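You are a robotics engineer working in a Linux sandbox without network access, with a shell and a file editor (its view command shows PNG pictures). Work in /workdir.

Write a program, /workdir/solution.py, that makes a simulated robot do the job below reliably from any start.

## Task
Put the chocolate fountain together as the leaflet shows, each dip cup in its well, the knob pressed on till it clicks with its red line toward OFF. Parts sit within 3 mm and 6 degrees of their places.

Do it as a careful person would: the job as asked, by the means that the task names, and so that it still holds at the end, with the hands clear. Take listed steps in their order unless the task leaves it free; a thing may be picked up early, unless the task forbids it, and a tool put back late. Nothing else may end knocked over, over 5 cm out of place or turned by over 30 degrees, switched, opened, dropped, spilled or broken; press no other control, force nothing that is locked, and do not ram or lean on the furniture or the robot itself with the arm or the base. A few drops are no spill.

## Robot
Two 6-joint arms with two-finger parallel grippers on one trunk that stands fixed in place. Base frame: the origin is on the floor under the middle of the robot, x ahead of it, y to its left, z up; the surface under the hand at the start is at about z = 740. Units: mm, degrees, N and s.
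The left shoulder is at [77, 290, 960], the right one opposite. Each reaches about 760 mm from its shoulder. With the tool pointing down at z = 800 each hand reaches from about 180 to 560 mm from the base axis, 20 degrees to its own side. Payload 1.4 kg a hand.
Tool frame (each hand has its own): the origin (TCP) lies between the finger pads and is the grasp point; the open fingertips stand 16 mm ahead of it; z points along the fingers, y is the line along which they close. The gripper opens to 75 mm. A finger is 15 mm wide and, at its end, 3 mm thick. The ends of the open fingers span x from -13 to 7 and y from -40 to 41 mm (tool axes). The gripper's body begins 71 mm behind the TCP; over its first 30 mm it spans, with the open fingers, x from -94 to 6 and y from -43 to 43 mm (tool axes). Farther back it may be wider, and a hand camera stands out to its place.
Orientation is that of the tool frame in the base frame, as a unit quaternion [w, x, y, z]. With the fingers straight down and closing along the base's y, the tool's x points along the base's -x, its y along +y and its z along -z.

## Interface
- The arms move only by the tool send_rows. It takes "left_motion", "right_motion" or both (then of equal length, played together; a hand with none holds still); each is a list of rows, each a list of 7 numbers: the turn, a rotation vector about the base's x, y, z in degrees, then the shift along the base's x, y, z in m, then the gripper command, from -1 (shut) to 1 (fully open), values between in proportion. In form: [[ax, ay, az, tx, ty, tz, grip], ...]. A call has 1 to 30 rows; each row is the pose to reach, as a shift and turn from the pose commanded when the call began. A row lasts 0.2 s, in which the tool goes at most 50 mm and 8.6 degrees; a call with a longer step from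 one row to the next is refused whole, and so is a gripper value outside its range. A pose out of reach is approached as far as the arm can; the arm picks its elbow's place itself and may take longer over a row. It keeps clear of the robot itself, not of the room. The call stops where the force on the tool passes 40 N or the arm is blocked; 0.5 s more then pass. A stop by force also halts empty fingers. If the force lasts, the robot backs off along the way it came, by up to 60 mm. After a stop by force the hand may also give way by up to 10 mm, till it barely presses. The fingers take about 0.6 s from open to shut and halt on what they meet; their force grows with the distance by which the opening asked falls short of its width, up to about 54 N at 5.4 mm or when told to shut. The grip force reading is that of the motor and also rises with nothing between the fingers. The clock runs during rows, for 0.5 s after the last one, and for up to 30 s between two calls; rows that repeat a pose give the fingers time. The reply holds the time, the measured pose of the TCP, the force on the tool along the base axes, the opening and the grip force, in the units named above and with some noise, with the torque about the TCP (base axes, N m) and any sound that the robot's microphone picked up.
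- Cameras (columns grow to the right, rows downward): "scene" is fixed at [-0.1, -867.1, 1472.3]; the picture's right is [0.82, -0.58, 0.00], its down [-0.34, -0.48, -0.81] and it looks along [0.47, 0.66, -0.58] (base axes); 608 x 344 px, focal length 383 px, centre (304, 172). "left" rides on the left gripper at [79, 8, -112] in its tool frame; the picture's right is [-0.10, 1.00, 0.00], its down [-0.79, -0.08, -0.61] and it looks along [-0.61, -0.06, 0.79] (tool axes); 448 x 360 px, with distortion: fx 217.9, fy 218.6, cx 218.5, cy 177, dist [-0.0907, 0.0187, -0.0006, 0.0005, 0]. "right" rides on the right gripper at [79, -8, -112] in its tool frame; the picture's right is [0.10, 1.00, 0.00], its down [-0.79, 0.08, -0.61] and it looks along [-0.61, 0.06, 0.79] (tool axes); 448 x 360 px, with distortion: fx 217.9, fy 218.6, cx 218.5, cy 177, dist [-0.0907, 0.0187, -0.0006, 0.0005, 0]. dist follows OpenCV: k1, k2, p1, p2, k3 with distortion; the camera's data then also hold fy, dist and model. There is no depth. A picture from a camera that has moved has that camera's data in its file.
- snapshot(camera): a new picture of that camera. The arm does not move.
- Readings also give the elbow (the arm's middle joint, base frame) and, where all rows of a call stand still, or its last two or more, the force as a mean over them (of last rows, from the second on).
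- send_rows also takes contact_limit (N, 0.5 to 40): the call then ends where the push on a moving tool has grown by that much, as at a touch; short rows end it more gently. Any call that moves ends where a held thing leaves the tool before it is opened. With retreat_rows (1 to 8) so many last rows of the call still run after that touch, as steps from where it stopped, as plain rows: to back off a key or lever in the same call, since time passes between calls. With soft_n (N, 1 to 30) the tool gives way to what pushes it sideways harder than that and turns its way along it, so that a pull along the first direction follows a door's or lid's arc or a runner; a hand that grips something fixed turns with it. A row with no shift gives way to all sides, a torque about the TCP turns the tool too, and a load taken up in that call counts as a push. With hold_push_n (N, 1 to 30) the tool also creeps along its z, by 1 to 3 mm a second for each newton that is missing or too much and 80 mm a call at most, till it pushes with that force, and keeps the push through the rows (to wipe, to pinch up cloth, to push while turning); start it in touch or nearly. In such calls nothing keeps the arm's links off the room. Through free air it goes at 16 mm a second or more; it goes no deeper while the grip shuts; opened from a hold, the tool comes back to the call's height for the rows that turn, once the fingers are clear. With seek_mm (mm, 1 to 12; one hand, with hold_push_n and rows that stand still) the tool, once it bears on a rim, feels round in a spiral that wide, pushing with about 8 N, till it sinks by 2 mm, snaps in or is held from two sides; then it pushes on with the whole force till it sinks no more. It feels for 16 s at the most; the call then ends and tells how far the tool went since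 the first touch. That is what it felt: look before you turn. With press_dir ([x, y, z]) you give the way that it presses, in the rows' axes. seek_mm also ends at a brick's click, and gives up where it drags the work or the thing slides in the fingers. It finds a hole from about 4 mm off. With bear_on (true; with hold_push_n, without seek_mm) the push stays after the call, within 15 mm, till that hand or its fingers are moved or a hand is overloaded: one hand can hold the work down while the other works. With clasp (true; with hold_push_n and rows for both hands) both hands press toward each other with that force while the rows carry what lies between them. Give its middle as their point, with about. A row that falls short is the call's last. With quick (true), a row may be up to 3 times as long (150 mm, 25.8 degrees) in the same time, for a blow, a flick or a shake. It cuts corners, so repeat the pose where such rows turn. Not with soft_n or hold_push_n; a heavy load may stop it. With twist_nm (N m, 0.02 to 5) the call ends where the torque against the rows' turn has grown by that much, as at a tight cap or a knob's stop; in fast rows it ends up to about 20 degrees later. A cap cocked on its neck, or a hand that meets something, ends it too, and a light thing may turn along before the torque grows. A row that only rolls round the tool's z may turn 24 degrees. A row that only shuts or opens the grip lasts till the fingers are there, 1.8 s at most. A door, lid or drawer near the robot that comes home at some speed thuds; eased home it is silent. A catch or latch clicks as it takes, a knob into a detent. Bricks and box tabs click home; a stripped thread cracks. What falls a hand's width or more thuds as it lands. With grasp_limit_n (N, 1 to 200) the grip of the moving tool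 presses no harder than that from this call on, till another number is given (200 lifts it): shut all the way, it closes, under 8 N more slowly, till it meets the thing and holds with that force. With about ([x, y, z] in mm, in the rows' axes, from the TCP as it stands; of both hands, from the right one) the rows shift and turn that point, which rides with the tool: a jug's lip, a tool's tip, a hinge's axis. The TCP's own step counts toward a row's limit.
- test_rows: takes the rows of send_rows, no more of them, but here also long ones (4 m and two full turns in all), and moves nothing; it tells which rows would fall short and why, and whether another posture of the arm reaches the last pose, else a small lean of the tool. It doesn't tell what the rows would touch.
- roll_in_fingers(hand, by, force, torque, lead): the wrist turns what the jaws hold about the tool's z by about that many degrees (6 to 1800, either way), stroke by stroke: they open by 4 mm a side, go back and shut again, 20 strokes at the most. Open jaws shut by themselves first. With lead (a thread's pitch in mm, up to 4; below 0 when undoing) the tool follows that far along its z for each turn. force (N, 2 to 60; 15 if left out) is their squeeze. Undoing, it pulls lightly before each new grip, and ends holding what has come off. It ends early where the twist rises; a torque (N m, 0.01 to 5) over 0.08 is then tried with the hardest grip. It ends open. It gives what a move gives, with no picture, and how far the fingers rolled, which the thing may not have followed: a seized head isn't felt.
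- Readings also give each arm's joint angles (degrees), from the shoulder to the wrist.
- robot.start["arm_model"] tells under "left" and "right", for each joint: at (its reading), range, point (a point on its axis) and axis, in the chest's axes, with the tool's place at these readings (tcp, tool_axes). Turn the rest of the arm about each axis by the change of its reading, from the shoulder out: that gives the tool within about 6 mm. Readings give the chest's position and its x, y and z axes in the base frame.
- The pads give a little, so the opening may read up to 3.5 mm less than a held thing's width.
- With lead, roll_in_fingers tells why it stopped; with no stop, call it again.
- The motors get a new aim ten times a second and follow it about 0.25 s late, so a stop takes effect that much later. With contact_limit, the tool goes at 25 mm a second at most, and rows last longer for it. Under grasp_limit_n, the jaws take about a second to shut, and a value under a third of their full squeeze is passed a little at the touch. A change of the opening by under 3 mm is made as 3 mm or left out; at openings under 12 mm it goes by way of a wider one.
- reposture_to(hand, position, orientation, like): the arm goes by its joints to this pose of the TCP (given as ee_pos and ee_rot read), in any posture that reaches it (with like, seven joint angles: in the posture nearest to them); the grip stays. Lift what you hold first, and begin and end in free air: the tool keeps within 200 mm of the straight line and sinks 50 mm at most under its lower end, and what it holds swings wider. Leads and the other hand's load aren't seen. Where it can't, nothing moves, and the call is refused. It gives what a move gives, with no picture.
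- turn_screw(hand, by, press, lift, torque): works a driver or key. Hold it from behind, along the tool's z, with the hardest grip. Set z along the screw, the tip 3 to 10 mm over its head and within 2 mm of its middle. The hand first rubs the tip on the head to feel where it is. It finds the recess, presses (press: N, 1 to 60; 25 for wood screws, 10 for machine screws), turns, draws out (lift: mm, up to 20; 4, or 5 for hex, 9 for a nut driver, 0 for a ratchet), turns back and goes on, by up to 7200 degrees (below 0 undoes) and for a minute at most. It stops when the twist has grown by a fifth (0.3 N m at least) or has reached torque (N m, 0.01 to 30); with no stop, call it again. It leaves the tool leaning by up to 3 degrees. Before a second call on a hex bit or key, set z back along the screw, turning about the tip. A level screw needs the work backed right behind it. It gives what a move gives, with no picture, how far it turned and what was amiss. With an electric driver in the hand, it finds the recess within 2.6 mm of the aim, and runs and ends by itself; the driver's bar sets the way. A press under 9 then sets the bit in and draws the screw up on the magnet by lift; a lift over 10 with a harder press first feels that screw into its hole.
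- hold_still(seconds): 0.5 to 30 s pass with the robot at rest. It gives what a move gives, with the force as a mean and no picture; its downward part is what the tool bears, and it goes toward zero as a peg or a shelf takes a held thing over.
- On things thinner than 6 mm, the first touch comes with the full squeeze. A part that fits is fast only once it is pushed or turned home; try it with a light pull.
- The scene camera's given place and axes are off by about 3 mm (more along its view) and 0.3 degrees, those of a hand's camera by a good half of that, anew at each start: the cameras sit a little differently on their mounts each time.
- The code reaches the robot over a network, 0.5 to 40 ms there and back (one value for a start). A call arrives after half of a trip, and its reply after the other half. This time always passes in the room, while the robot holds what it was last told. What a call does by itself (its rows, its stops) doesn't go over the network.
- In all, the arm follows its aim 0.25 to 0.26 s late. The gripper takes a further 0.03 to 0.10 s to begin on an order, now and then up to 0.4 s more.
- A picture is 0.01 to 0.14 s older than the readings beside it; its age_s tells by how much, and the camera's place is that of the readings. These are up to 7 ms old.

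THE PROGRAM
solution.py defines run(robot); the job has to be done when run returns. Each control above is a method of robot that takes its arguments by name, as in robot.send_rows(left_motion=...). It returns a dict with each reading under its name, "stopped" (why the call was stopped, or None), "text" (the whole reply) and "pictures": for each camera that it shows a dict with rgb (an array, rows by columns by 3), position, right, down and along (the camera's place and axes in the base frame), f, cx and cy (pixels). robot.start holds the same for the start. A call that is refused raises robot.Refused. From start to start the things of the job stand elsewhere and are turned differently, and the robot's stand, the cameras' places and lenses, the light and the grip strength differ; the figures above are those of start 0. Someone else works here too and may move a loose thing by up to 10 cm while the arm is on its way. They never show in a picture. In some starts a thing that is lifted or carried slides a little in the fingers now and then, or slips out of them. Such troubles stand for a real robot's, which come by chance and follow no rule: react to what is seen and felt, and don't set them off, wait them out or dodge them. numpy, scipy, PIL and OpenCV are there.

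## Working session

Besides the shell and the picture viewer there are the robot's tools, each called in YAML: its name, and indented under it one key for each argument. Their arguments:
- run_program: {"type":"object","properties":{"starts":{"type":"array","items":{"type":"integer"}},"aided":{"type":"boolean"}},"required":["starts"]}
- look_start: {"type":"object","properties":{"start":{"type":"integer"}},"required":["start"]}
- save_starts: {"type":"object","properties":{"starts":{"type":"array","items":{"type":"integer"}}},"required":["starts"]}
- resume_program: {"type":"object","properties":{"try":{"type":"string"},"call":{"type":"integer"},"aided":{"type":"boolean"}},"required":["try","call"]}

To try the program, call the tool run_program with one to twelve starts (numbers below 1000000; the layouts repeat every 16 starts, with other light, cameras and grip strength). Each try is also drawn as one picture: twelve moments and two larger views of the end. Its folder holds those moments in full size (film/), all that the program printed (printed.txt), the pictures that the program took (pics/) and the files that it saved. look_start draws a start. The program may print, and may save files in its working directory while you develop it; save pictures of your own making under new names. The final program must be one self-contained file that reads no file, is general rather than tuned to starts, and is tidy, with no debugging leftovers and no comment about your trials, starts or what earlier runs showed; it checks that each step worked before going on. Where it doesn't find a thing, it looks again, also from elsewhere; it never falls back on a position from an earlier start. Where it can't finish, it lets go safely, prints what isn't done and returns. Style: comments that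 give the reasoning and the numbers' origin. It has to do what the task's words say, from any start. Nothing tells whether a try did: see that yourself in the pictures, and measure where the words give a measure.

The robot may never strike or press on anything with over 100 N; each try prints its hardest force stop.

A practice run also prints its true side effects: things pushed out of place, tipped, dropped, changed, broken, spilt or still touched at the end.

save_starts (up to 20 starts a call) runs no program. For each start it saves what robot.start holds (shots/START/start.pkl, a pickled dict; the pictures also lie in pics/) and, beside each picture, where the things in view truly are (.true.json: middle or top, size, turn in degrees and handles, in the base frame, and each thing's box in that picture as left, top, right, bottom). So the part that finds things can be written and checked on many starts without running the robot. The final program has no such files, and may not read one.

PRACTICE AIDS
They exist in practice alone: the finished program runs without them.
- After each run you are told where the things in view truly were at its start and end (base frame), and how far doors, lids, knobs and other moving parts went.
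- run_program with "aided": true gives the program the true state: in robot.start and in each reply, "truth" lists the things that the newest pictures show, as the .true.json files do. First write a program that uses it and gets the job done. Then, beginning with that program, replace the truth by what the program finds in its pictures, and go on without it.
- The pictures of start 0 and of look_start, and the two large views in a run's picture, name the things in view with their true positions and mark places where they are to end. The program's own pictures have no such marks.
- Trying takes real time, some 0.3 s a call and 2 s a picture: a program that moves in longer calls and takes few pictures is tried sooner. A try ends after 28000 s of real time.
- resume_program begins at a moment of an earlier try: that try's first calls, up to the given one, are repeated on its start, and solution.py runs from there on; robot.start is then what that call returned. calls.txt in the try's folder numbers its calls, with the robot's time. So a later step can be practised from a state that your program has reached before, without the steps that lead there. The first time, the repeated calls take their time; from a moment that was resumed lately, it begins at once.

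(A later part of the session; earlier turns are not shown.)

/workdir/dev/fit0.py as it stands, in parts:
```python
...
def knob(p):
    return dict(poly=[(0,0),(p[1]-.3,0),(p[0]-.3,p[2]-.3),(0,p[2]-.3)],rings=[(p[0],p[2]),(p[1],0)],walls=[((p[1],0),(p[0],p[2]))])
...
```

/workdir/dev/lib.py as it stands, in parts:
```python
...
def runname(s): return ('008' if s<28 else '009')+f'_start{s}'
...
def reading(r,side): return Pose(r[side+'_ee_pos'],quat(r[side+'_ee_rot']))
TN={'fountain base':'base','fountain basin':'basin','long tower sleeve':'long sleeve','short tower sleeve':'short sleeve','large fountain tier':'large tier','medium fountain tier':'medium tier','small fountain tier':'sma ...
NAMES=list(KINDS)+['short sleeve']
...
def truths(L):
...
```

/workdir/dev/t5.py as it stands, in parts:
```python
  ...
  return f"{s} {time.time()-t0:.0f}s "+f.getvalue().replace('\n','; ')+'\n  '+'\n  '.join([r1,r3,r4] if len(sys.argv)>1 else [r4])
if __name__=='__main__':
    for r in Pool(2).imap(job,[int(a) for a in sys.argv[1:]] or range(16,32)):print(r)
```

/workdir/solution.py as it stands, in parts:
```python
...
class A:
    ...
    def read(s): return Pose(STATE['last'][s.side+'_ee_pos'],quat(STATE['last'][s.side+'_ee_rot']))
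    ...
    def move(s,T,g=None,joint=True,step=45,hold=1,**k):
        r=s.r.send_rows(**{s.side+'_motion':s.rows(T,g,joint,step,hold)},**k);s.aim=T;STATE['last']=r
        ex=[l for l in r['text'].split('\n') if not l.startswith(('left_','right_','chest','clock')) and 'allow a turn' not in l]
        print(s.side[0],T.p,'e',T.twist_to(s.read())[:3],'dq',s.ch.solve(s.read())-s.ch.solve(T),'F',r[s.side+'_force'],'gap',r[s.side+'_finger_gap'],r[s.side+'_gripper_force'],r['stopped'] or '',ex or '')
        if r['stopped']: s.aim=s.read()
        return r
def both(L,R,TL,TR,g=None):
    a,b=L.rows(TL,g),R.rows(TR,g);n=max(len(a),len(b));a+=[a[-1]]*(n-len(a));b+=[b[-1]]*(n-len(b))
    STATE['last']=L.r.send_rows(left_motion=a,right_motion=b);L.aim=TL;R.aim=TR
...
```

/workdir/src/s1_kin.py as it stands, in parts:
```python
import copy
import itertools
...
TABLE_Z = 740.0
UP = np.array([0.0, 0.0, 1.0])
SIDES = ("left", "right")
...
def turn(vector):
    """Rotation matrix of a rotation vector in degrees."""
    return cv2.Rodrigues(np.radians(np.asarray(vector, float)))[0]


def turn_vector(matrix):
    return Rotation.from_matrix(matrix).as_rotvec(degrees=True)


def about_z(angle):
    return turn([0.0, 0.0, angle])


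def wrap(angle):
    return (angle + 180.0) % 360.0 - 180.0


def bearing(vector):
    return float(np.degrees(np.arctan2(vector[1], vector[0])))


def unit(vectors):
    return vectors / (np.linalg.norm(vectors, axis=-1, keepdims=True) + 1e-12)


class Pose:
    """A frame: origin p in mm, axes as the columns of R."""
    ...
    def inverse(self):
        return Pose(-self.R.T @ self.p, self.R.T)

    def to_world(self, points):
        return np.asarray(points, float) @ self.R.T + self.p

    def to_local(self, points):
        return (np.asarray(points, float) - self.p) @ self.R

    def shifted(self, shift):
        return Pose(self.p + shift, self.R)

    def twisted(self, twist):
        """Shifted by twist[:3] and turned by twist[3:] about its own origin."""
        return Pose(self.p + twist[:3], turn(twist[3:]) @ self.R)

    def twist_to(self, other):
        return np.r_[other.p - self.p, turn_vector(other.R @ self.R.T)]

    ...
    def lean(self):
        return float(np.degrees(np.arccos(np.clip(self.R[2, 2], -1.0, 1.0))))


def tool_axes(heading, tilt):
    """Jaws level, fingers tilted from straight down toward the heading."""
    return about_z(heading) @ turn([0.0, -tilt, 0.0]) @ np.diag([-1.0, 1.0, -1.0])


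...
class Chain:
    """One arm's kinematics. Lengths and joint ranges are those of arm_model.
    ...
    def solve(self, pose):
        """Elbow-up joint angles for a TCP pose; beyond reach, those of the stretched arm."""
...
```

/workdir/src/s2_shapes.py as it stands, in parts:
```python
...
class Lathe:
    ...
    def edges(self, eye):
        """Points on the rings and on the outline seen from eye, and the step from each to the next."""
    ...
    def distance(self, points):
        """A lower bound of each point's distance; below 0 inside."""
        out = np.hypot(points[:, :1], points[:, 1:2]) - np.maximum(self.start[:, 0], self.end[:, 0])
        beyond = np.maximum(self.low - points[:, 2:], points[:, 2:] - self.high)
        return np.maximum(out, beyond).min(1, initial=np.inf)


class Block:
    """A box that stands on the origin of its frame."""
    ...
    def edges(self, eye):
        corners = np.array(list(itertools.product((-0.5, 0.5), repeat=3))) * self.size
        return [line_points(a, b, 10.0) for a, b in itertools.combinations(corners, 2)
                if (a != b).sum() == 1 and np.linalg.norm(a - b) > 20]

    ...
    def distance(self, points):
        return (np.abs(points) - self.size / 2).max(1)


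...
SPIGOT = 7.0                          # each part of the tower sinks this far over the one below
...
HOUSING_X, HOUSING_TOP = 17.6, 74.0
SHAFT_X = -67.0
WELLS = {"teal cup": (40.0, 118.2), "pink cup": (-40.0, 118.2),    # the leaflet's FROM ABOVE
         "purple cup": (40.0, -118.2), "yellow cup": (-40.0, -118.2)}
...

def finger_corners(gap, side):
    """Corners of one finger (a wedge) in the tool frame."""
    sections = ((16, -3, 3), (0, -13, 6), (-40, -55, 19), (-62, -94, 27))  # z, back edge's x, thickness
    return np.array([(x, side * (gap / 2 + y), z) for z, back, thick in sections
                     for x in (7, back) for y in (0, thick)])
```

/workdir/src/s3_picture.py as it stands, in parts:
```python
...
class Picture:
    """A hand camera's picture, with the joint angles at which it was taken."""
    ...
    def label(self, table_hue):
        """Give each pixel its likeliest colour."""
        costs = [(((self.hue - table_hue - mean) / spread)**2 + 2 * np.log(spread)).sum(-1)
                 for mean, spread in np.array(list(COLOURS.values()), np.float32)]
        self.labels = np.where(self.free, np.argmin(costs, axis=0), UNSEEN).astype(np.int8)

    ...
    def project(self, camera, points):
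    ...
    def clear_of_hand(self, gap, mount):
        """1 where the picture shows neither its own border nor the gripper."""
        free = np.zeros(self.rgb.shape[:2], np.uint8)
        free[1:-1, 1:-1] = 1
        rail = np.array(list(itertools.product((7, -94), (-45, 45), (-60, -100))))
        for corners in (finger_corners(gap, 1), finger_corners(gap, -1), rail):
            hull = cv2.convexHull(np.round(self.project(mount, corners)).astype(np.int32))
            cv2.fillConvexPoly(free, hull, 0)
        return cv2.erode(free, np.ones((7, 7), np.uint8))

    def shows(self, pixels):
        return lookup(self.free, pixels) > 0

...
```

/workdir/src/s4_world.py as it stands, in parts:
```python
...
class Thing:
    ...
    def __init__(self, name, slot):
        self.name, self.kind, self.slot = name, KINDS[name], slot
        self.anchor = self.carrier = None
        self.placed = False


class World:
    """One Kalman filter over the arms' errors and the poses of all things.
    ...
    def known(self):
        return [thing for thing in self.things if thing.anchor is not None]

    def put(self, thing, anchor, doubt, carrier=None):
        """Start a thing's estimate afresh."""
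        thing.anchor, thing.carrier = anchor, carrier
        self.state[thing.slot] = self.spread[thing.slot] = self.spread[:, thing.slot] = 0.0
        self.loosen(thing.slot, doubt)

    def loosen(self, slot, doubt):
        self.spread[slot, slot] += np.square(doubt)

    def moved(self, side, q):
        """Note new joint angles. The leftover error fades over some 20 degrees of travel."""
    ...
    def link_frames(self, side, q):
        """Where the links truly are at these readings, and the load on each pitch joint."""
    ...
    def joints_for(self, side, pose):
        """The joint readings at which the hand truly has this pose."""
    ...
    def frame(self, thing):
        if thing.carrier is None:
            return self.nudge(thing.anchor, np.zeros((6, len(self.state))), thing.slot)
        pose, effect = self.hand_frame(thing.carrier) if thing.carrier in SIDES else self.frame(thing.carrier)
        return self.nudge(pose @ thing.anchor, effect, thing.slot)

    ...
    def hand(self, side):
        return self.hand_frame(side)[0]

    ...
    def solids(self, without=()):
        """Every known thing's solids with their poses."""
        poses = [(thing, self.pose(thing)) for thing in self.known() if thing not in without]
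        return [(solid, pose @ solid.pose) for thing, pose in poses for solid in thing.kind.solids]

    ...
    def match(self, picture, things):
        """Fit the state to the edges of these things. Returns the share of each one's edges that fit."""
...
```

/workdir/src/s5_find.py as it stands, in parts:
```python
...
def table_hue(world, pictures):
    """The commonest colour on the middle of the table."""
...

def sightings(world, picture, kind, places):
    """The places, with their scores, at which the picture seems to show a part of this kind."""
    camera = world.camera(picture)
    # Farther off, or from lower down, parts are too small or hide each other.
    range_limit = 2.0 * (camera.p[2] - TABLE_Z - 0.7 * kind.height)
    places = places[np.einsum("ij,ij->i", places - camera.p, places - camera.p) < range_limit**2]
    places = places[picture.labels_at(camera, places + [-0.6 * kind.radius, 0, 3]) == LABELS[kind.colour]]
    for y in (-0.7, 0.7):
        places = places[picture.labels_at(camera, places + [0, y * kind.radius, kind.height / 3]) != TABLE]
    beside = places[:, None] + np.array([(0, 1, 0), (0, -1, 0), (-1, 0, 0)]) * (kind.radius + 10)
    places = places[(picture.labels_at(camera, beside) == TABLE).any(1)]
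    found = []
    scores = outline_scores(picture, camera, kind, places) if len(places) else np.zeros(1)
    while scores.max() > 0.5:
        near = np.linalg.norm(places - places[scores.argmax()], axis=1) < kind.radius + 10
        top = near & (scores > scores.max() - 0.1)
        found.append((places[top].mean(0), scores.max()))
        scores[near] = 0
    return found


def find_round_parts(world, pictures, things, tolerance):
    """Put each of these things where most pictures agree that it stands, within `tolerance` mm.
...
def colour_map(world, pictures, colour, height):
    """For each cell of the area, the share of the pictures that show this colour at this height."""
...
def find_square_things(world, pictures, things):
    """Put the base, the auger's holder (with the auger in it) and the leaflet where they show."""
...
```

```bash
cd /workdir/src; python3 - <<'E'
s=open('s2_shapes.py').read()
a=s.index("def finger_corners")
s=s[:a]+'''def finger_points(gap, side):
    """Points on one finger, a wedge, in the tool frame; its outline is from the other hand's camera."""
    points = []
    for z in (16, 8, 0, -10, -20, -30, -40, -51, -62):
        back, thickness = (np.interp(-z, (-16, 0, 40, 62), values) for values in ((-3, -13, -55, -94), (3, 6, 19, 27)))
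        points += [(x, side * (gap / 2 + y), z) for x in np.linspace(7, back, int((39 - back) / 16))
                   for y in (0, thickness)]
    return np.array(points)
'''
open('s2_shapes.py','w').write(s)
s=open('s3_picture.py').read()
s=s.replace('finger_corners','finger_points')
open('s3_picture.py','w').write(s)
E
cat > s6_plan.py <<'E'


# ---------------------------------------------------------------- planning

GRIP_POINT = np.array([3.0, 0.0, 10.0])  # a part's axis goes through here, near the fingers' ends
TILTS = np.arange(0, 91, 5)
HEADINGS = np.arange(0, 360, 10)
# The table, and the kitchen counter that overhangs its far edge.
FURNITURE = [(block, block.pose) for block in (Block((1000, 2000, 40), Pose([650, 0, TABLE_Z - 40])),
                                               Block((600, 2000, 80), Pose([1060, 0, 1070])))]


@functools.lru_cache(maxsize=None)
def hand_balls(gap):
    """Balls (x, y, z in the tool frame, and radius) that cover the hand and its camera."""
    fingers = np.vstack([finger_points(gap, 1), finger_points(gap, -1)])
    rail = [(x, y * max(31, gap / 2 + 13), z, 15) for x in np.linspace(-6, -81, 5)
            for y in np.linspace(-1, 1, 5) for z in (-75, -92)]
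    motor = [(-44, 0, -120, 38), (-44, 0, -160, 42)]
    camera = [(15, 0, -130, 14), (40, 0, -128, 13), (62, 0, -125, 13), (86, 8, -121, 17), (86, -8, -121, 17)]
    return np.vstack([np.c_[fingers, np.zeros(len(fingers))], rail, motor, camera])


def load_balls(kind, pose):
    """Points on a carried part that has this pose in the tool frame."""
    lines = [solid.pose.to_world(line[0][::3]) for solid in kind.solids for line in solid.edges(np.array([1e4, 0, 0]))]
    points = pose.to_world(np.vstack(lines))
    return np.c_[points, np.full(len(points), 2.0)]


def grasp_pose(kind, place, heading, tilt):
    axes = tool_axes(heading, tilt)
    return Pose(place + kind.grip_height * UP - axes @ GRIP_POINT, axes)


def hover_pose(grasp):
    """Back from a grasp, where the fingers are clear of the part and the camera sees all of it."""
    return grasp.shifted(-60 * grasp.R[:, 2] - 50 * grasp.R[2, 2] * UP)


def open_gap(kind):
    return min(kind.width + 20, 75)


class Planner:
    """Chooses grasps and ways that are in reach and clear of what the world holds now."""

    def __init__(self, world, without=()):
        self.world = world
        self.solids = world.solids(without) + FURNITURE

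    def arm_balls(self, side, q, balls):
        frames = self.world.link_frames(side, q)[0]
        elbow, wrist = frames[3].p, frames[4].p
        links = np.vstack([np.linspace(elbow, wrist, 6), frames[5].p])
        return np.vstack([np.c_[frames[-1].to_world(balls[:, :3]), balls[:, 3]], np.c_[links, np.full(7, 45.0)]])

    def gaps(self, side, q, balls):
        """The arm's distance from each solid."""
        balls = self.arm_balls(side, q, balls)
        return np.array([(solid.distance(pose.to_local(balls[:, :3])) - balls[:, 3]).min()
                         for solid, pose in self.solids])

    def pose_cost(self, side, poses, balls):
        """Grows as the arm nears a joint's limit or a solid in any of these poses; infinite where it can't be."""
        chain, margin, gaps = self.world.chains[side], 99.0, 99.0
        for pose in poses:
            if np.linalg.norm(chain.pose(chain.solve(pose)).p - pose.p) > 20 or chain.margin(chain.solve(pose)) < -20:
                return np.inf
        for pose in poses:
            q = self.world.joints_for(side, pose)
            margin, gaps = min(margin, chain.margin(q)), np.minimum(gaps, self.gaps(side, q, balls))
            if margin < 0 or gaps.min() < 3:
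                return np.inf
        return max(0.0, 20 - margin)**2 / 40 + (np.maximum(0.0, 25 - gaps)**2).sum() / 25

    def grasp_costs(self, kind, place, lift, tilts):
        """By side, tilt and heading, the cost of taking or leaving a part here, with `lift` mm straight up."""
        costs = np.full((len(SIDES), len(TILTS), len(HEADINGS)), np.inf)
        for index in np.ndindex(costs.shape):
            side, tilt, heading = SIDES[index[0]], TILTS[index[1]], HEADINGS[index[2]]
            swing = wrap(heading - bearing(place - self.world.chains[side].foot))
            if abs(swing) <= 110 and tilts[0] <= tilt <= tilts[1]:
                grasp = grasp_pose(kind, place, heading, tilt)
                hover = hover_pose(grasp)
                poses = grasp, grasp.shifted(lift * UP), hover, grasp.shifted((hover.p - grasp.p) / 2)
                # A tilt of about 25 degrees gives the camera its best view of a held part and its seat.
                costs[index] = (self.pose_cost(side, poses, hand_balls(open_gap(kind)))
                                + abs(tilt - 25) / 15 + abs(swing) / 30)
        return costs

    def sweep(self, side, start, goal):
        """Poses from start to goal in even steps of distance, heading and height from the arm's foot."""
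        foot = self.world.chains[side].foot
        ends = np.array([(np.hypot(*(pose.p - foot)[:2]), bearing(pose.p - foot), pose.p[2]) for pose in (start, goal)])
        first, last = about_z(-ends[0, 1]) @ start.R, about_z(-ends[1, 1]) @ goal.R
        length = max(np.linalg.norm(goal.p - start.p) / 25, np.linalg.norm(start.twist_to(goal)[3:]) / 6)
        poses = []
        for share in np.linspace(0, 1, int(length) + 2)[1:]:
            radius, heading, height = ends[0] + share * (ends[1] - ends[0])
            poses.append(Pose(foot * [1, 1, 0] + about_z(heading) @ [radius, 0, height],
                              about_z(heading) @ turn(share * turn_vector(last @ first.T)) @ first))
        return poses

    def raised(self, side, pose, height, radius):
        """The pose taken up to this height and in to this radius, or as near to it as is in reach."""
        chain = self.world.chains[side]
        offset = (pose.p - chain.foot) * [1, 1, 0]
        for change in (0, -10, -20, 20, -35, -50, 50, -75, -100, 100, -140, -180):
            out = unit(offset) * (min(np.linalg.norm(offset), radius) + change)
            via = Pose(chain.foot * [1, 1, 0] + out + max(height, pose.p[2]) * UP, pose.R)
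            if chain.margin(self.world.joints_for(side, via)) > 2:
                return via
        return pose

    def route(self, side, goal, balls):
        """Legs (lists of joint angles) to the goal: up, across and down. None if no way is clear.

        The way across is over the height of all loose parts, as one may have been moved unseen.
        """
        start, chain = self.world.hand(side), self.world.chains[side]
        lowest = min((balls[:, :3] @ pose.R[2] - balls[:, 3]).min() for pose in (start, goal))
        floor = TABLE_Z + 75 - lowest if np.linalg.norm((goal.p - start.p)[:2]) > 60 else 0.0
        at_ends = np.minimum(*(self.gaps(side, self.world.joints_for(side, pose), balls) for pose in (start, goal)))
        wanted, best = np.minimum(at_ends - 3, 22.0), (None, -12.0)
        base = max(floor, min(start.p[2], goal.p[2]))
        for rise, radius in itertools.product((0, 40, 90, 150, 220, 300), (999, 450, 340)):
            stops = [start, *(self.raised(side, pose, base + rise, radius) for pose in (start, goal)), goal]
            legs = [[self.world.joints_for(side, pose) for pose in self.sweep(side, a, b)]
                    for a, b in zip(stops, stops[1:]) if np.linalg.norm(a.twist_to(b)) > 0.5]
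            if any(chain.margin(q) < -3 for leg in legs for q in leg):
                continue
            gaps = np.min([at_ends] + [self.gaps(side, q, balls) for leg in legs for q in leg], axis=0)
            if (gaps >= wanted).all():
                return legs
            if (gaps - wanted).min() > best[1] and (gaps > np.minimum(wanted, 5)).all():
                best = legs, (gaps - wanted).min()
        return best[0]


def pair_costs(take, leave):
    """For each turn of the part (in steps of HEADINGS), the cost of the best way to carry it over."""
    return np.array([(take + np.roll(leave, -step, axis=2)).min() for step in range(len(HEADINGS))])


def best_pair(take, leave, step):
    """Side, tilt, and the headings for taking and leaving, of the best way with that turn."""
    total = take + np.roll(leave, -step, axis=2)
    side, tilt, heading = np.unravel_index(total.argmin(), total.shape)
    return SIDES[side], TILTS[tilt], HEADINGS[heading], HEADINGS[heading] + HEADINGS[step]
E
cat > s7_arm.py <<'E'


# -------------------------------------------------------------------- arms

class Unable(Exception):
    """A step can't be done as things are; the message says why."""


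def read_pose(reply, side):
    w, x, y, z = reply[f"{side}_ee_rot"]
    return Pose(reply[f"{side}_ee_pos"], Rotation.from_quat([x, y, z, w]).as_matrix())


def camera_pose(data):
    axes = np.array([data["right"], data["down"], data["along"]], float).T
    return Pose(data["position"], Rotation.from_matrix(axes).as_matrix())


class Arms:
    """Moves the hands to true poses, and takes their pictures."""

    # Degrees by which friction leaves each joint behind its command, measured on slow ramps.
    LAG = np.array([0.17, 0.47, 0.28, 0.31, 0.28, 0.23])

    def __init__(self, robot, names):
        self.robot, self.reply = robot, robot.start
        chest = np.array(robot.start["chest position"], float)
        self.chains = {side: Chain(chest + [60.0, y, 0.0]) for side, y in zip(SIDES, (300.0, -300.0))}
        self.aim = {side: read_pose(self.reply, side) for side in SIDES}
        mounts = {side: self.aim[side].inverse() @ camera_pose(robot.start["pictures"][side]) for side in SIDES}
        self.world = World(self.chains, mounts, names)
        self.opening = dict.fromkeys(SIDES, 75.0)
        self.table_hue = {}
        self.note(robot.start)

    def note(self, reply):
        self.reply = reply
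        for side in SIDES:
            self.world.moved(side, self.chains[side].solve(read_pose(reply, side)))

    def gap(self, side):
        return self.reply[f"{side}_finger_gap"]

    def commands(self, side, legs, stride):
        """Poses to command, one a row, that take the joints along the legs; and where they should end."""
        chain, q = self.chains[side], self.world.q[side]
        poses, command = [self.aim[side]], chain.solve(self.aim[side])
        for leg in legs:
            path = np.array([q, *leg])
            steps = [chain.pose(a).twist_to(chain.pose(b)) for a, b in zip(path, path[1:])]
            rows = np.r_[0, np.cumsum([max(np.linalg.norm(step[:3]) / stride, np.linalg.norm(step[3:]) / 6.0) + 1e-6
                                       for step in steps])]
            # A first short step takes up the slack; the leg eases out so that its corner isn't cut.
            marks = np.linspace(0, rows[-1], int(np.ceil(rows[-1])) + 1)
            marks = np.r_[0.15 * marks[1], marks[1:-1], rows[-1] - 0.25 * marks[1], rows[-1]]
            for mark in marks:
                target = np.array([np.interp(mark, rows, angles) for angles in path.T])
                heading = np.interp(mark + 0.5, rows, rows), np.interp(mark - 0.5, rows, rows)
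                way = np.array([np.subtract(*np.interp(heading, rows, angles)) for angles in path.T])
                command = target + self.LAG * np.clip(way / 0.04, -1, 1)
                pose = chain.pose(command)
                step = poses[-1].twist_to(pose)
                count = int(max(np.linalg.norm(step[:3]) / 48, np.linalg.norm(step[3:]) / 8.3)) + 1
                poses += [poses[-1].twisted(step * (i + 1) / count) for i in range(count)]
            q = path[-1]
        return poses[1:], q

    def send(self, poses, **options):
        """Play rows for one hand or both. Returns whether they ran to their end."""
        count = max(map(len, poses.values()))
        poses = {side: rows + rows[-1:] * (count - len(rows)) for side, rows in poses.items()}
        for first in range(0, count, 30):
            motions = {f"{side}_motion": [[*twist[3:].tolist(), *(twist[:3] / 1000).tolist(), self.opening[side] / 37.5 - 1]
                                          for twist in map(self.aim[side].twist_to, rows[first:first + 30])]
                       for side, rows in poses.items()}
            self.note(self.robot.send_rows(**motions, **options))
            if self.reply["stopped"] or any("out of reach" in key for key in self.reply):
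                print("STOP", self.reply["stopped"], [k for k in self.reply if "reach" in k])  #dbg
                self.aim.update({side: read_pose(self.reply, side) for side in poses})
                return False
            self.aim.update({side: rows[first:first + 30][-1] for side, rows in poses.items()})
        return True

    def follow(self, legs, stride=35.0, free=True):
        """Take each hand in `legs` along its legs, at `stride` mm a row."""
        plans = {side: self.commands(side, path, stride) for side, path in legs.items() if path}
        if plans and not self.send({side: poses for side, (poses, _) in plans.items()}):
            raise Unable("the arm was stopped on its way")
        for side, (_, q) in plans.items() if free else ():
            # What is left is sag under a load, or an aim that a stop has shifted: aim off by part of it next time.
            miss = self.chains[side].pose(q).twist_to(read_pose(self.reply, side))
            self.aim[side] = self.aim[side].twisted(0.4 * miss)

    def line(self, side, goal, stride=15.0, free=True):
        """Straight to the goal."""
        start = self.world.hand(side)
        twist = start.twist_to(goal)
        shares = np.linspace(0, 1, int(np.linalg.norm(twist) / 10) + 2)[1:]
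        leg = [self.world.joints_for(side, start.twisted(twist * share)) for share in shares]
        if self.chains[side].margin(leg[-1]) < -6:
            raise Unable("a place is out of reach")
        self.follow({side: [leg]}, stride, free)

    def settle(self, side, goal, point, tolerance, stride=15.0):
        """Go to the goal, and correct till the readings put `point` (tool frame) that near its place."""
        for count in range(5):
            self.line(side, goal, stride)
            twist = self.world.hand(side).twist_to(goal)
            miss = self.world.hand(side).to_world(point) - goal.to_world(point)
            if np.linalg.norm(miss * [1, 1, 0.5]) < tolerance and np.linalg.norm(twist[3:]) < 1.0:
                break
        print("  settle", count + 1, miss, twist[3:])  #dbg

    def fingers(self, side, opening, **options):
        self.opening[side] = float(opening)
        self.send({side: [self.aim[side]]}, **options)

    def picture(self, side):
        data = self.robot.snapshot(camera=side)["pictures"][side]
        mount = self.world.mounts[side]
        self.world.moved(side, self.chains[side].solve(camera_pose(data) @ mount.inverse()))
        picture = Picture(data, side, self.world.q[side], self.gap(side), mount)
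        if side in self.table_hue:
            picture.label(self.table_hue[side])
        return picture
E
sed -i 's/^import copy$/import functools/' s1_kin.py
cat > s8_job.py <<'E'


# --------------------------------------------------------------------- job

TOWER = ("basin", "long sleeve", "large tier", "short sleeve", "medium tier", "short sleeve", "small tier")
STEPS = ("knob", *WELLS, *TOWER, "auger", "crown")  # the leaflet's order
# Looking poses of the left hand (the right one mirrors them): distance and heading from the
# arm's foot, height and tilt. Together they cover all of the table that is in reach.
SURVEY = ((270, -50, 1020, 5), (270, -5, 1020, 5), (270, 40, 1020, 5),
          (440, 30, 1050, 25), (440, -5, 1050, 25), (440, -40, 1050, 25))
REST = (280, 35, 1040, 15)
NARROW = 6.0  # nearly shut fingers hide the least of the picture


class Job:
    def __init__(self, robot):
        self.arms = Arms(robot, ("base", "holder", "leaflet") + STEPS)
        self.world = self.arms.world
        self.parts = self.world.things[3:]
        self.base = self.world["base"]
        self.table = None

    # ---- looking

    def polar_pose(self, side, radius, heading, height, tilt):
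        heading = heading if side == "left" else -heading
        place = self.arms.chains[side].foot * [1, 1, 0] + about_z(heading) @ [radius, 0, height]
        return Pose(place, tool_axes(heading, tilt))

    def held(self, side):
        return next((thing for thing in self.world.known() if thing.carrier == side), None)

    def way(self, side, goal):
        load = self.held(side)
        balls = hand_balls(round(max(self.arms.gap(side), self.arms.opening[side])))
        if load:
            balls = np.vstack([balls, load_balls(load.kind, self.world.hand(side).inverse() @ self.world.pose(load))])
        legs = Planner(self.world, [load]).route(side, goal, balls)
        if legs is None:
            raise Unable("no way is clear")
        return legs

    def travel(self, side, goal):
        self.arms.follow({side: self.way(side, goal)})

    def survey(self):
        pictures = []
        self.arms.opening = dict.fromkeys(SIDES, NARROW)
        # The hands sweep the same way, so that they never both reach for the middle.
        for index, (radius, heading, height, tilt) in enumerate(SURVEY):
            opposite = SURVEY[index // 3 * 3 + 2 - index % 3][1]
            self.arms.follow({side: self.way(side, self.polar_pose(side, radius, way, height, tilt))
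                              for side, way in zip(SIDES, (heading, opposite))}, stride=45.0)
            pictures += [self.arms.picture(side) for side in SIDES]
        for side in SIDES:
            own = [picture for picture in pictures if picture.side == side]
            self.arms.table_hue[side] = table_hue(self.world, own)
            for picture in own:
                picture.label(self.arms.table_hue[side])
        now = dict(self.world.q)
        round_parts = [part for part in self.parts if part.name != "auger"]
        for tolerance in (45.0, 12.0):  # the first round takes out the worst of the arms' errors
            find_round_parts(self.world, pictures, round_parts, tolerance)
        find_square_things(self.world, pictures, self.world.things[:3])
        for picture in pictures:
            self.world.match(picture, self.world.known())
        for side in SIDES:
            self.world.moved(side, now[side])
        self.table = colour_map(self.world, pictures, "table", 0)
        self.arms.follow({side: self.way(side, self.polar_pose(side, *REST)) for side in SIDES}, stride=45.0)

    def look(self, side, thing=None):
        picture = self.arms.picture(side)
        shares = self.world.match(picture, self.world.known())
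        debug(self, picture, shares, thing)  #dbg
        return picture, shares

    def look_at_loose(self, side, part):
        picture = self.arms.picture(side)
        expected = self.world.pose(part).p
        if part.name != "auger":
            places = AREA.reshape(-1, 3)
            found = sightings(self.world, picture, part.kind, places[np.linalg.norm(places - expected, axis=1) < 140])
            print("  sightings", [(place - expected, round(score, 2)) for place, score in found])  #dbg
            if found and np.linalg.norm(found[0][0] - expected) > 5:
                self.world.put(part, Pose(found[0][0]), 3 * ON_TABLE)
            self.world.loosen(part.slot, ON_TABLE)
        shares = self.world.match(picture, self.world.known())
        debug(self, picture, shares, part)  #dbg
        if part.name == "knob":
            self.read_mark(picture, part)
        return np.linalg.norm(self.world.pose(part).p - expected) < 12

    def read_mark(self, picture, knob):
        """The direction of the knob's red line in its own frame, by the reddest stroke on its top."""
        camera, pose = self.world.camera(picture), self.world.pose(knob)
        angles = np.radians(np.arange(0, 360, 1.0))[:, None, None]
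        aside, out = np.arange(-1.0, 1.1, 0.25)[:, None], np.linspace(3.0, 9.0, 9)
        points = np.stack([out * np.cos(angles) - aside * np.sin(angles), out * np.sin(angles) + aside * np.cos(angles),
                           np.full((360, 9, 9), knob.kind.height)], -1)
        pixels = picture.project(camera, pose.to_world(points)).astype(np.float32)
        red = cv2.remap(picture.hue[..., 0], pixels.reshape(-1, 9, 2), None, cv2.INTER_CUBIC).reshape(360, 9, 9).mean(2)
        red -= np.median(red)
        strong = np.maximum(red - 0.8 * red.max(), 0).sum(1)
        angle = bearing(strong @ np.c_[np.cos(angles.ravel()), np.sin(angles.ravel())])
        print("  mark", round(angle, 1), "world", round(bearing(pose.R @ about_z(angle)[:, 0]), 1), "red", red.max())  #dbg
        if red.max() > 0.12 and picture.shows(pixels).all():
            knob.mark = angle

    # ---- seats

    def seat(self, part):
        """The part's place in the base's frame."""
        if part.name == "knob":
            return np.array([SHAFT_X, 0.0, 27.0])
        if part.name in WELLS:
            return np.array([*WELLS[part.name], 10.0])
        if part.name == "auger":
            return np.array([HOUSING_X, 0.0, 64.0])
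        below = [other for other in self.parts[:self.parts.index(part)] if other.name in TOWER]
        return np.array([HOUSING_X, 0.0, HOUSING_TOP - SPIGOT + sum(other.kind.height - SPIGOT for other in below)])

    def depth(self, part):
        """How far the part goes down from its first touch to its seat."""
        return {"knob": 9.0, "auger": 219.0, "crown": 22.0}.get(part.name, 16.0 if part.name in WELLS else SPIGOT)

    def needed_turn(self, part):
        """Degrees by which the part has to be turned; None if it is the same all round."""
        if part.name != "knob" or part.mark is None:
            return None
        line = self.world.pose(part).R @ about_z(part.mark)[:, 0]
        return bearing(self.world.pose(self.base).R[:, 1]) - bearing(line)  # OFF lies along the base's y

    # ---- choosing

    def plan(self, part):
        """Side, tilt, headings for taking and leaving, and a place on the table if it has to stop over."""
        planner = Planner(self.world, [part] + [self.world["holder"]] * (part.name == "auger"))
        tilts = (60, 90) if part.name == "auger" else (0, 65)
        here, seat = self.world.pose(part).p, self.world.pose(self.base).to_world(self.seat(part))
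        take = planner.grasp_costs(part.kind, here, 70 if part.name == "auger" else 25, tilts)
        leave = planner.grasp_costs(part.kind, seat, self.depth(part) + 15, tilts)
        needed = self.needed_turn(part)
        steps = np.arange(len(HEADINGS))
        allowed = np.zeros(len(steps)) if needed is None else np.where(steps == round(needed / 10) % len(steps), 0, np.inf)
        direct = pair_costs(take, leave) + allowed
        best = direct.min(), (*best_pair(take, leave, direct.argmin()), None)
        print("  direct", round(best[0], 1), "take", take.min((1, 2)), "leave", leave.min((1, 2)))  #dbg
        detour = 20.0
        if best[0] > take.min() + leave.min() + detour and part.name != "auger":
            for place in self.free_places(planner, part, here, seat):
                over = planner.grasp_costs(part.kind, place, 25, tilts)
                second = pair_costs(over, leave)
                total = pair_costs(take, over) + [(second + np.roll(allowed, -step)).min() for step in steps] + detour
                if total.min() < best[0]:
                    best = total.min(), (*best_pair(take, over, total.argmin()), place)
        print("  plan", round(best[0], 1), best[1])  #dbg
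        if best[0] == np.inf:
            raise Unable("no grasp is in reach and clear of other things")
        return best[1]

    def free_places(self, planner, part, here, seat):
        """A few places of bare table, well apart, that make for a short way."""
        bare = cv2.distanceTransform((self.table > 0.5).astype(np.uint8), cv2.DIST_L2, 5) * CELL
        places = AREA[::5, ::5][bare[::5, ::5] > part.kind.radius + 12]
        room = np.min([solid.distance(pose.to_local(places + 5 * UP)) for solid, pose in planner.solids[:-2]], axis=0)
        reaches = np.array([np.linalg.norm((places - chain.foot)[:, :2], axis=1) for chain in self.arms.chains.values()])
        costs = (np.linalg.norm(places - here, axis=1) + np.linalg.norm(places - seat, axis=1)) / 10
        costs += np.maximum(0, 60 - room + part.kind.radius) + np.maximum(0, reaches.min(0) - 420) / 3
        costs += np.maximum(0, reaches.max(0) - 520) / 8
        costs[room < part.kind.radius + 15] = np.inf
        chosen = []
        while len(chosen) < 8 and costs.min(initial=np.inf) < np.inf:
            chosen.append(places[costs.argmin()])
            costs[np.linalg.norm(places - chosen[-1], axis=1) < 55] = np.inf
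        return chosen

    # ---- handling

    def take(self, part, side, tilt, heading):
        arms, world = self.arms, self.world

        def grasp():
            return grasp_pose(part.kind, world.pose(part).to_world(part.kind.grip_height * UP) - part.kind.grip_height * UP,
                              heading, tilt)

        arms.opening[side] = open_gap(part.kind)
        self.travel(side, hover_pose(grasp()))
        unmarked = part.name == "knob" and part.mark is None
        if not self.look_at_loose(side, part) or unmarked:
            return False
        arms.settle(side, grasp(), GRIP_POINT, 1.5)
        self.look(side, part)
        if np.linalg.norm(world.hand(side).p - grasp().p) > 2.0:
            arms.settle(side, grasp(), GRIP_POINT, 1.2)
        arms.fingers(side, 0.0, grasp_limit_n=25 if part.name in WELLS else 200)
        print("  gap", arms.gap(side), arms.reply[side + "_gripper_force"])  #dbg
        local = world.hand(side).inverse() @ world.pose(part)
        print("  local", local.to_world(part.kind.grip_height * UP) - GRIP_POINT, local.R[:, 2])  #dbg
        local.p[1] -= local.to_world(part.kind.grip_height * UP)[1]
        world.put(part, local, [1.5, 1.5, 1.0, 1.5, 1.5, 0], side)
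        arms.line(side, world.hand(side).shifted((70 if part.name == "auger" else 25) * UP))
        self.look(side, part)
        return True

    def hand_for(self, part, side, place, heading):
        """The hand's pose that has the held part upright at the place."""
        local = self.world.hand(side).inverse() @ self.world.pose(part)
        axes = (self.world.hand(side).R)
        up = axes @ local.R[:, 2]
        axes = turn(unit(np.cross(up, UP)) * np.degrees(np.arccos(np.clip(up[2], -1, 1)))) @ axes
        axes = about_z(heading + 90 - bearing(axes[:, 1])) @ axes
        return Pose(place - axes @ local.p, axes), local.p

    def leave(self, part, side, heading, stop_over):
        arms, world = self.arms, self.world
        depth = 0.0 if stop_over is not None else self.depth(part)
        if stop_over is None and part.name == "knob":
            heading = bearing(world.hand(side).R[:, 1]) - 90 + self.needed_turn(part)

        def goal(height):
            place = stop_over if stop_over is not None else world.pose(self.base).to_world(self.seat(part))
            return self.hand_for(part, side, place + height * UP, heading)

        self.travel(side, goal(depth + 15)[0])
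        self.look(side, part)
        if stop_over is None:
            arms.settle(side, *goal(depth + 4), 0.6)
            self.look(side, part)
            pose, point = goal(depth + 4)
            if np.linalg.norm((world.hand(side).to_world(point) - pose.to_world(point))[:2]) > 0.6:
                arms.settle(side, pose, point, 0.6)
        pose, point = goal(-2.0)
        arms.line(side, pose, 5.0, free=False)
        print("  down", world.hand(side).to_world(point) - goal(0)[0].to_world(point), arms.reply[side + "_force"])  #dbg
        if stop_over is None and part.name == "knob":
            for push in (6, 12, 18, 24):
                arms.line(side, goal(-push)[0], 3.0, free=False)
                print("  press", push, world.hand(side).to_world(point) - goal(0)[0].to_world(point), arms.reply[side + "_force"], extras(arms.reply))  #dbg
            arms.line(side, goal(0)[0], 5.0, free=False)
        self.look(side, part)
        pose = world.pose(part)
        arms.fingers(side, open_gap(part.kind))
        if stop_over is None:
            local = world.pose(self.base).inverse() @ pose
            world.put(part, Pose(local.p, about_z(bearing(local.R[:, 0]))), [1.5, 1.5, 2, 1.5, 1.5, 0], self.base)
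            part.placed = True
        else:
            world.put(part, Pose([*pose.p[:2], TABLE_Z], about_z(bearing(pose.R[:, 0]))), 1.5 * ON_TABLE)
        arms.line(side, hover_pose(world.hand(side)))
        picture, _ = self.look(side, part)
        if part.name == "knob":
            self.read_mark(picture, part)

    def fit(self, part):
        for _ in range(5):
            print(part.name, self.arms.reply["clock"])  #dbg
            side, tilt, take_heading, leave_heading, stop_over = self.plan(part)
            other = SIDES[side == "left"]
            self.travel(other, self.polar_pose(other, *REST))
            if self.take(part, side, tilt, take_heading):
                self.leave(part, side, leave_heading, stop_over)
                if part.placed:
                    return
        raise Unable("it would not go on")


def run(robot):
    job = Job(robot)
    job.survey()
    for part in job.parts[:12]:
        job.fit(part)
E
sed -i 's/        self.placed = False/        self.placed = False\n        self.mark = None  # of the knob: degrees from its own x to its red line/' s4_world.py
cd ../dev; cat > spy.py <<'E'


# ---- dev only
import pickle,builtins,traceback,os
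np.set_printoptions(precision=1,suppress=True,linewidth=220)
_OUT=open("out.txt","w");_LOG=[];_HOOK=[None]
def print(*a):
    _OUT.write(" ".join(str(x) for x in a)+"\n");_OUT.flush()
_TN={'fountain base':'base','fountain basin':'basin','long tower sleeve':'long sleeve','short tower sleeve':'short sleeve','large fountain tier':'large tier','medium fountain tier':'medium tier','small fountain tier':'small tier','fountain auger':'auger','fountain crown':'crown','control knob':'knob','fountain leaflet':'leaflet','auger holder':'holder',**{c+' dip cup':c+' cup' for c in('pink','teal','yellow','purple')}}
_TRUTH={}
def extras(r): return {k:v for k,v in r.items() if not k.startswith(('left_','right_','chest','clock','pictures','text','truth','stopped','arm_model'))}
def _strip(r):
    r=dict(r)
    if r.get('pictures'): r['pictures']={k:{a:b for a,b in v.items() if a!='rgb'} for k,v in r['pictures'].items()}
    return r
class Spy:
    def __init__(s,robot): s._r=robot;s.start=robot.start;s.Refused=robot.Refused;_LOG.append(('start',{},_strip(robot.start)))
    def __getattr__(s,n):
        def f(**k):
            r=getattr(s._r,n)(**k);_LOG.append((n,k,_strip(r)))
            if n=='snapshot':
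                _TRUTH['now']=r.get('truth') or []
                for t in _TRUTH['now']:
                    if t['name']=='fountain base':_TRUTH['base']=t
            e={a:b for a,b in extras(r).items() if 'mean' not in a}
            if e and n!='snapshot':print('  [%d]'%(len(_LOG)-1),e)
            return r
        return f
def debug(job,picture,shares,thing):
    w=job.world;s='  #%d %s'%(len(_LOG)-1,picture.side[0])
    s+=' n%d base %.2f rest %s'%(len(shares),shares.get(job.base,-1),w.state[w.rest[picture.side]][:3])
    low=[(t.name,round(float(v),2)) for t,v in shares.items() if v<.45 and t is not thing and t.name not in('leaflet','auger','holder')]
    if thing is not None and thing.anchor is not None:
        B=w.pose(job.base);P=B.inverse()@w.pose(thing);c=P.to_world(UP*thing.kind.height/2)
        s+=' | %s %.2f nudge %s seat %s lean %.1f'%(thing.name,shares.get(thing,-1),w.state[thing.slot][:5],P.p-job.seat(thing),P.lean())
        tb=_TRUTH.get('base');T=[t for t in _TRUTH.get('now',[]) if _TN.get(t['name'])==thing.name]
        if tb and T:
            TB=Pose(tb['centre'][:2]+[740],about_z(tb['yaw']+90));t=min(T,key=lambda t:np.linalg.norm(TB.to_local(t['centre'])-c))
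            s+=' | err %s tilt %s'%(c-TB.to_local(t['centre']),t['tilt'])
            if thing.name=='knob':s+=' yaw %.0f'%wrap(t['yaw']-tb['yaw'])
    print(s,low or '')
    if _HOOK[0]:_HOOK[0](job,picture,shares,thing,len(_LOG)-1)
_run=run
def run(robot):
    try:_run(Spy(robot))
    except Exception:
        print(traceback.format_exc());builtins.print(traceback.format_exc()[-400:])
    finally:
        if not _HOOK[0]:pickle.dump(_LOG,open('calls.pkl','wb'))
E
cat > ../build.py <<'E'
import glob,sys,re
s=''.join(open(f).read() for f in sorted(glob.glob('/workdir/src/s*.py')))
if 'final' in sys.argv: s=''.join(l for l in s.splitlines(True) if not l.rstrip().endswith('#dbg'))
else: s+=open('/workdir/dev/spy.py').read()
for a in sys.argv[1:]:
    if a.endswith('.py'): s+='\n'+open(a).read()
compile(s,'solution.py','exec');open('/workdir/solution.py','w').write(s);print(len(s.splitlines()),'lines')
E
cat > t6.py <<'E'
from lib import *
# planner check on true layouts
import types
def debug(*a):pass
class R:pass
def make(s):
    r=R();r.start=pickle.load(open(f'../shots/{s%16}/start.pkl','rb'));j=Job(r);w=j.world;used=set()
    for n,P in truths(load(runname(s))):
        t=[t for t in w.things if t.name==n and t not in used][0];used.add(t);w.put(t,P,np.zeros(6))
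    j.table=((AREA[...,0]>235)&(AREA[...,0]<800)&(np.abs(AREA[...,1]+60)<640)).astype(np.float32)
    w['knob'].mark=0
    return j
def job(s):
    import io,contextlib;f=io.StringIO();j=make(s);w=j.world;out=[];t0=time.time()
    for part in j.parts:
        for k in range(3):
            try:
                with contextlib.redirect_stdout(f):side,tilt,h0,h1,over=j.plan(part)
            except Unable: out.append(part.name+' FAIL');over=None
            else: out.append('%s %s%d %s%s'%(part.name[:4],side[0],tilt,f.getvalue().splitlines()[-1].split()[1],'' if over is None else '>'))
            if over is None:break
            w.put(part,Pose(over,about_z(h1-h0)@w.pose(part).R),np.zeros(6))
        w.put(part,Pose(j.seat(part)),np.zeros(6),j.base)
    return '%d %.0fs '%(s,time.time()-t0)+', '.join(out)
if __name__=='__main__':
    from multiprocessing import Pool
    for r in Pool(2).imap(job,[int(a) for a in sys.argv[1:]] or range(16,32)):print(r,flush=True)
E
export OMP_NUM_THREADS=1 OPENBLAS_NUM_THREADS=1; time python3 t6.py 16 22
```

```text
16 45s knob l40 37.0, teal r35 13.0, pink r25 6.9, purp r25 7.4, yell r25 7.6, basi l30 1.0, long r30 7.9, larg l35 11.6, shor l35 21.4, medi l40 12.3, shor r40 21.6, smal r40 12.3, auger FAIL, crow r45 10.9
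22 37s knob FAIL, teal r25 6.7, pink r25 6.2, purp r40 11.5, yell r50 24.0, basi l30 0.8, long l35 10.9, larg l35 11.5, shor l40 22.4, medi r40 12.1, shor r45 22.0, smal r45 12.6, auger FAIL, crow r50 11.4
real	0m45.062s
user	1m21.839s
sys	0m0.065s
```

```bash
cd /workdir/dev; export OMP_NUM_THREADS=1 OPENBLAS_NUM_THREADS=1; cat > t7.py <<'E'
from t6 import *
import cProfile,pstats
j=make(22);w=j.world;part=w['knob'];pl=Planner(w,[part]);seat=w.pose(j.base).to_world(j.seat(part));print(seat,w.pose(part).p)
names=[t.name+str(i) for t in w.known() if t is not part for i,s in enumerate(t.kind.solids)]+['table','counter']
for side in SIDES:
  for tilt in (35,40,45,50):
    for sw in (-40,-20,0,20,40):
        h=bearing(seat-CH[side].foot)+sw;g=grasp_pose(part.kind,seat,h,tilt);q=w.joints_for(side,g);G=pl.gaps(side,q,hand_balls(42))
        if CH[side].margin(q)>-8:print(side,tilt,sw,round(CH[side].margin(q)),[(n,round(float(x),1)) for n,x in zip(names,G) if x<15])
cProfile.run('j.plan(w["basin"])','/tmp/p');pstats.Stats('/tmp/p').sort_stats('tottime').print_stats(8)
E
python3 t7.py | cut -c1-170
```

```text
[629.99  -2.83 767.  ] [ 389. -154.  740.]
left 40 -20 10 [('base0', 5.8), ('base1', -5.9)]
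left 40 0 18 [('base0', 5.8), ('base1', -4.3)]
left 40 20 10 [('base0', 5.8), ('base1', 0.1)]
left 45 -20 27 [('base0', 5.9), ('base1', -3.9)]
left 45 0 33 [('base0', 5.9), ('base1', -3.9)]
left 45 20 27 [('base0', 5.9), ('base1', -5.5)]
left 50 -40 18 [('base0', 6.1), ('base1', -5.4)]
left 50 -20 38 [('base0', 6.1), ('base1', -5.4)]
left 50 0 44 [('base0', 6.1), ('base1', -5.4)]
left 50 20 38 [('base0', 6.1), ('base1', -5.4)]
left 50 40 18 [('base0', 6.1), ('base1', -5.4)]
right 40 -20 13 [('base0', 5.8), ('base1', 0.1)]
right 40 0 21 [('base0', 5.8), ('base1', -3.0)]
right 40 20 13 [('base0', 5.8), ('base1', -5.9)]
right 45 -40 0 [('base0', 5.9), ('base1', -3.5)]
right 45 -20 29 [('base0', 5.9), ('base1', -6.2)]
right 45 0 35 [('base0', 5.9), ('base1', -3.9)]
right 45 20 29 [('base0', 5.9), ('base1', -3.9)]
right 45 40 0 [('base0', 5.9), ('base1', -3.9)]
right 50 -40 20 [('base0', 6.1), ('base1', -5.4)]
right 50 -20 40 [('base0', 6.1), ('base1', -4.4)]
right 50 0 45 [('base0', 6.1), ('base1', -5.4)]
right 50 20 40 [('base0', 6.1), ('base1', -5.4)]
right 50 40 20 [('base0', 6.1), ('base1', -5.4)]
  direct 0.8 take [0.07  inf] leave [0.4  0.38]
  plan 0.8 ('left', np.int64(30), np.int64(10), np.int64(330), None)
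Thu Dec 31 01:03:04 2026    /tmp/p

         3431344 function calls (3430746 primitive calls) in 3.877 seconds

   Ordered by: internal time
   List reduced from 208 to 8 due to restriction <8>

   ncalls  tottime  percall  cumtime  percall filename:lineno(function)
   216435    0.725    0.000    0.725    0.000 {Rodrigues}
   203663    0.443    0.000    0.617    0.000 /workdir/src/s1_kin.py:47(__matmul__)
    36898    0.406    0.000    0.659    0.000 /workdir/src/s2_shapes.py:48(distance)
   105540    0.369    0.000    0.369    0.000 {method 'reduce' of 'numpy.ufunc' objects}
   859659    0.260    0.000    0.260    0.000 {built-in method numpy.array}
    12818    0.245    0.000    0.579    0.000 /workdir/src/s1_kin.py:128(solve)
    48550    0.179    0.000    0.185    0.000 /workdir/src/s1_kin.py:56(to_local)
   216435    0.167    0.000    0.960    0.000 /workdir/src/s1_kin.py:15(turn)
```

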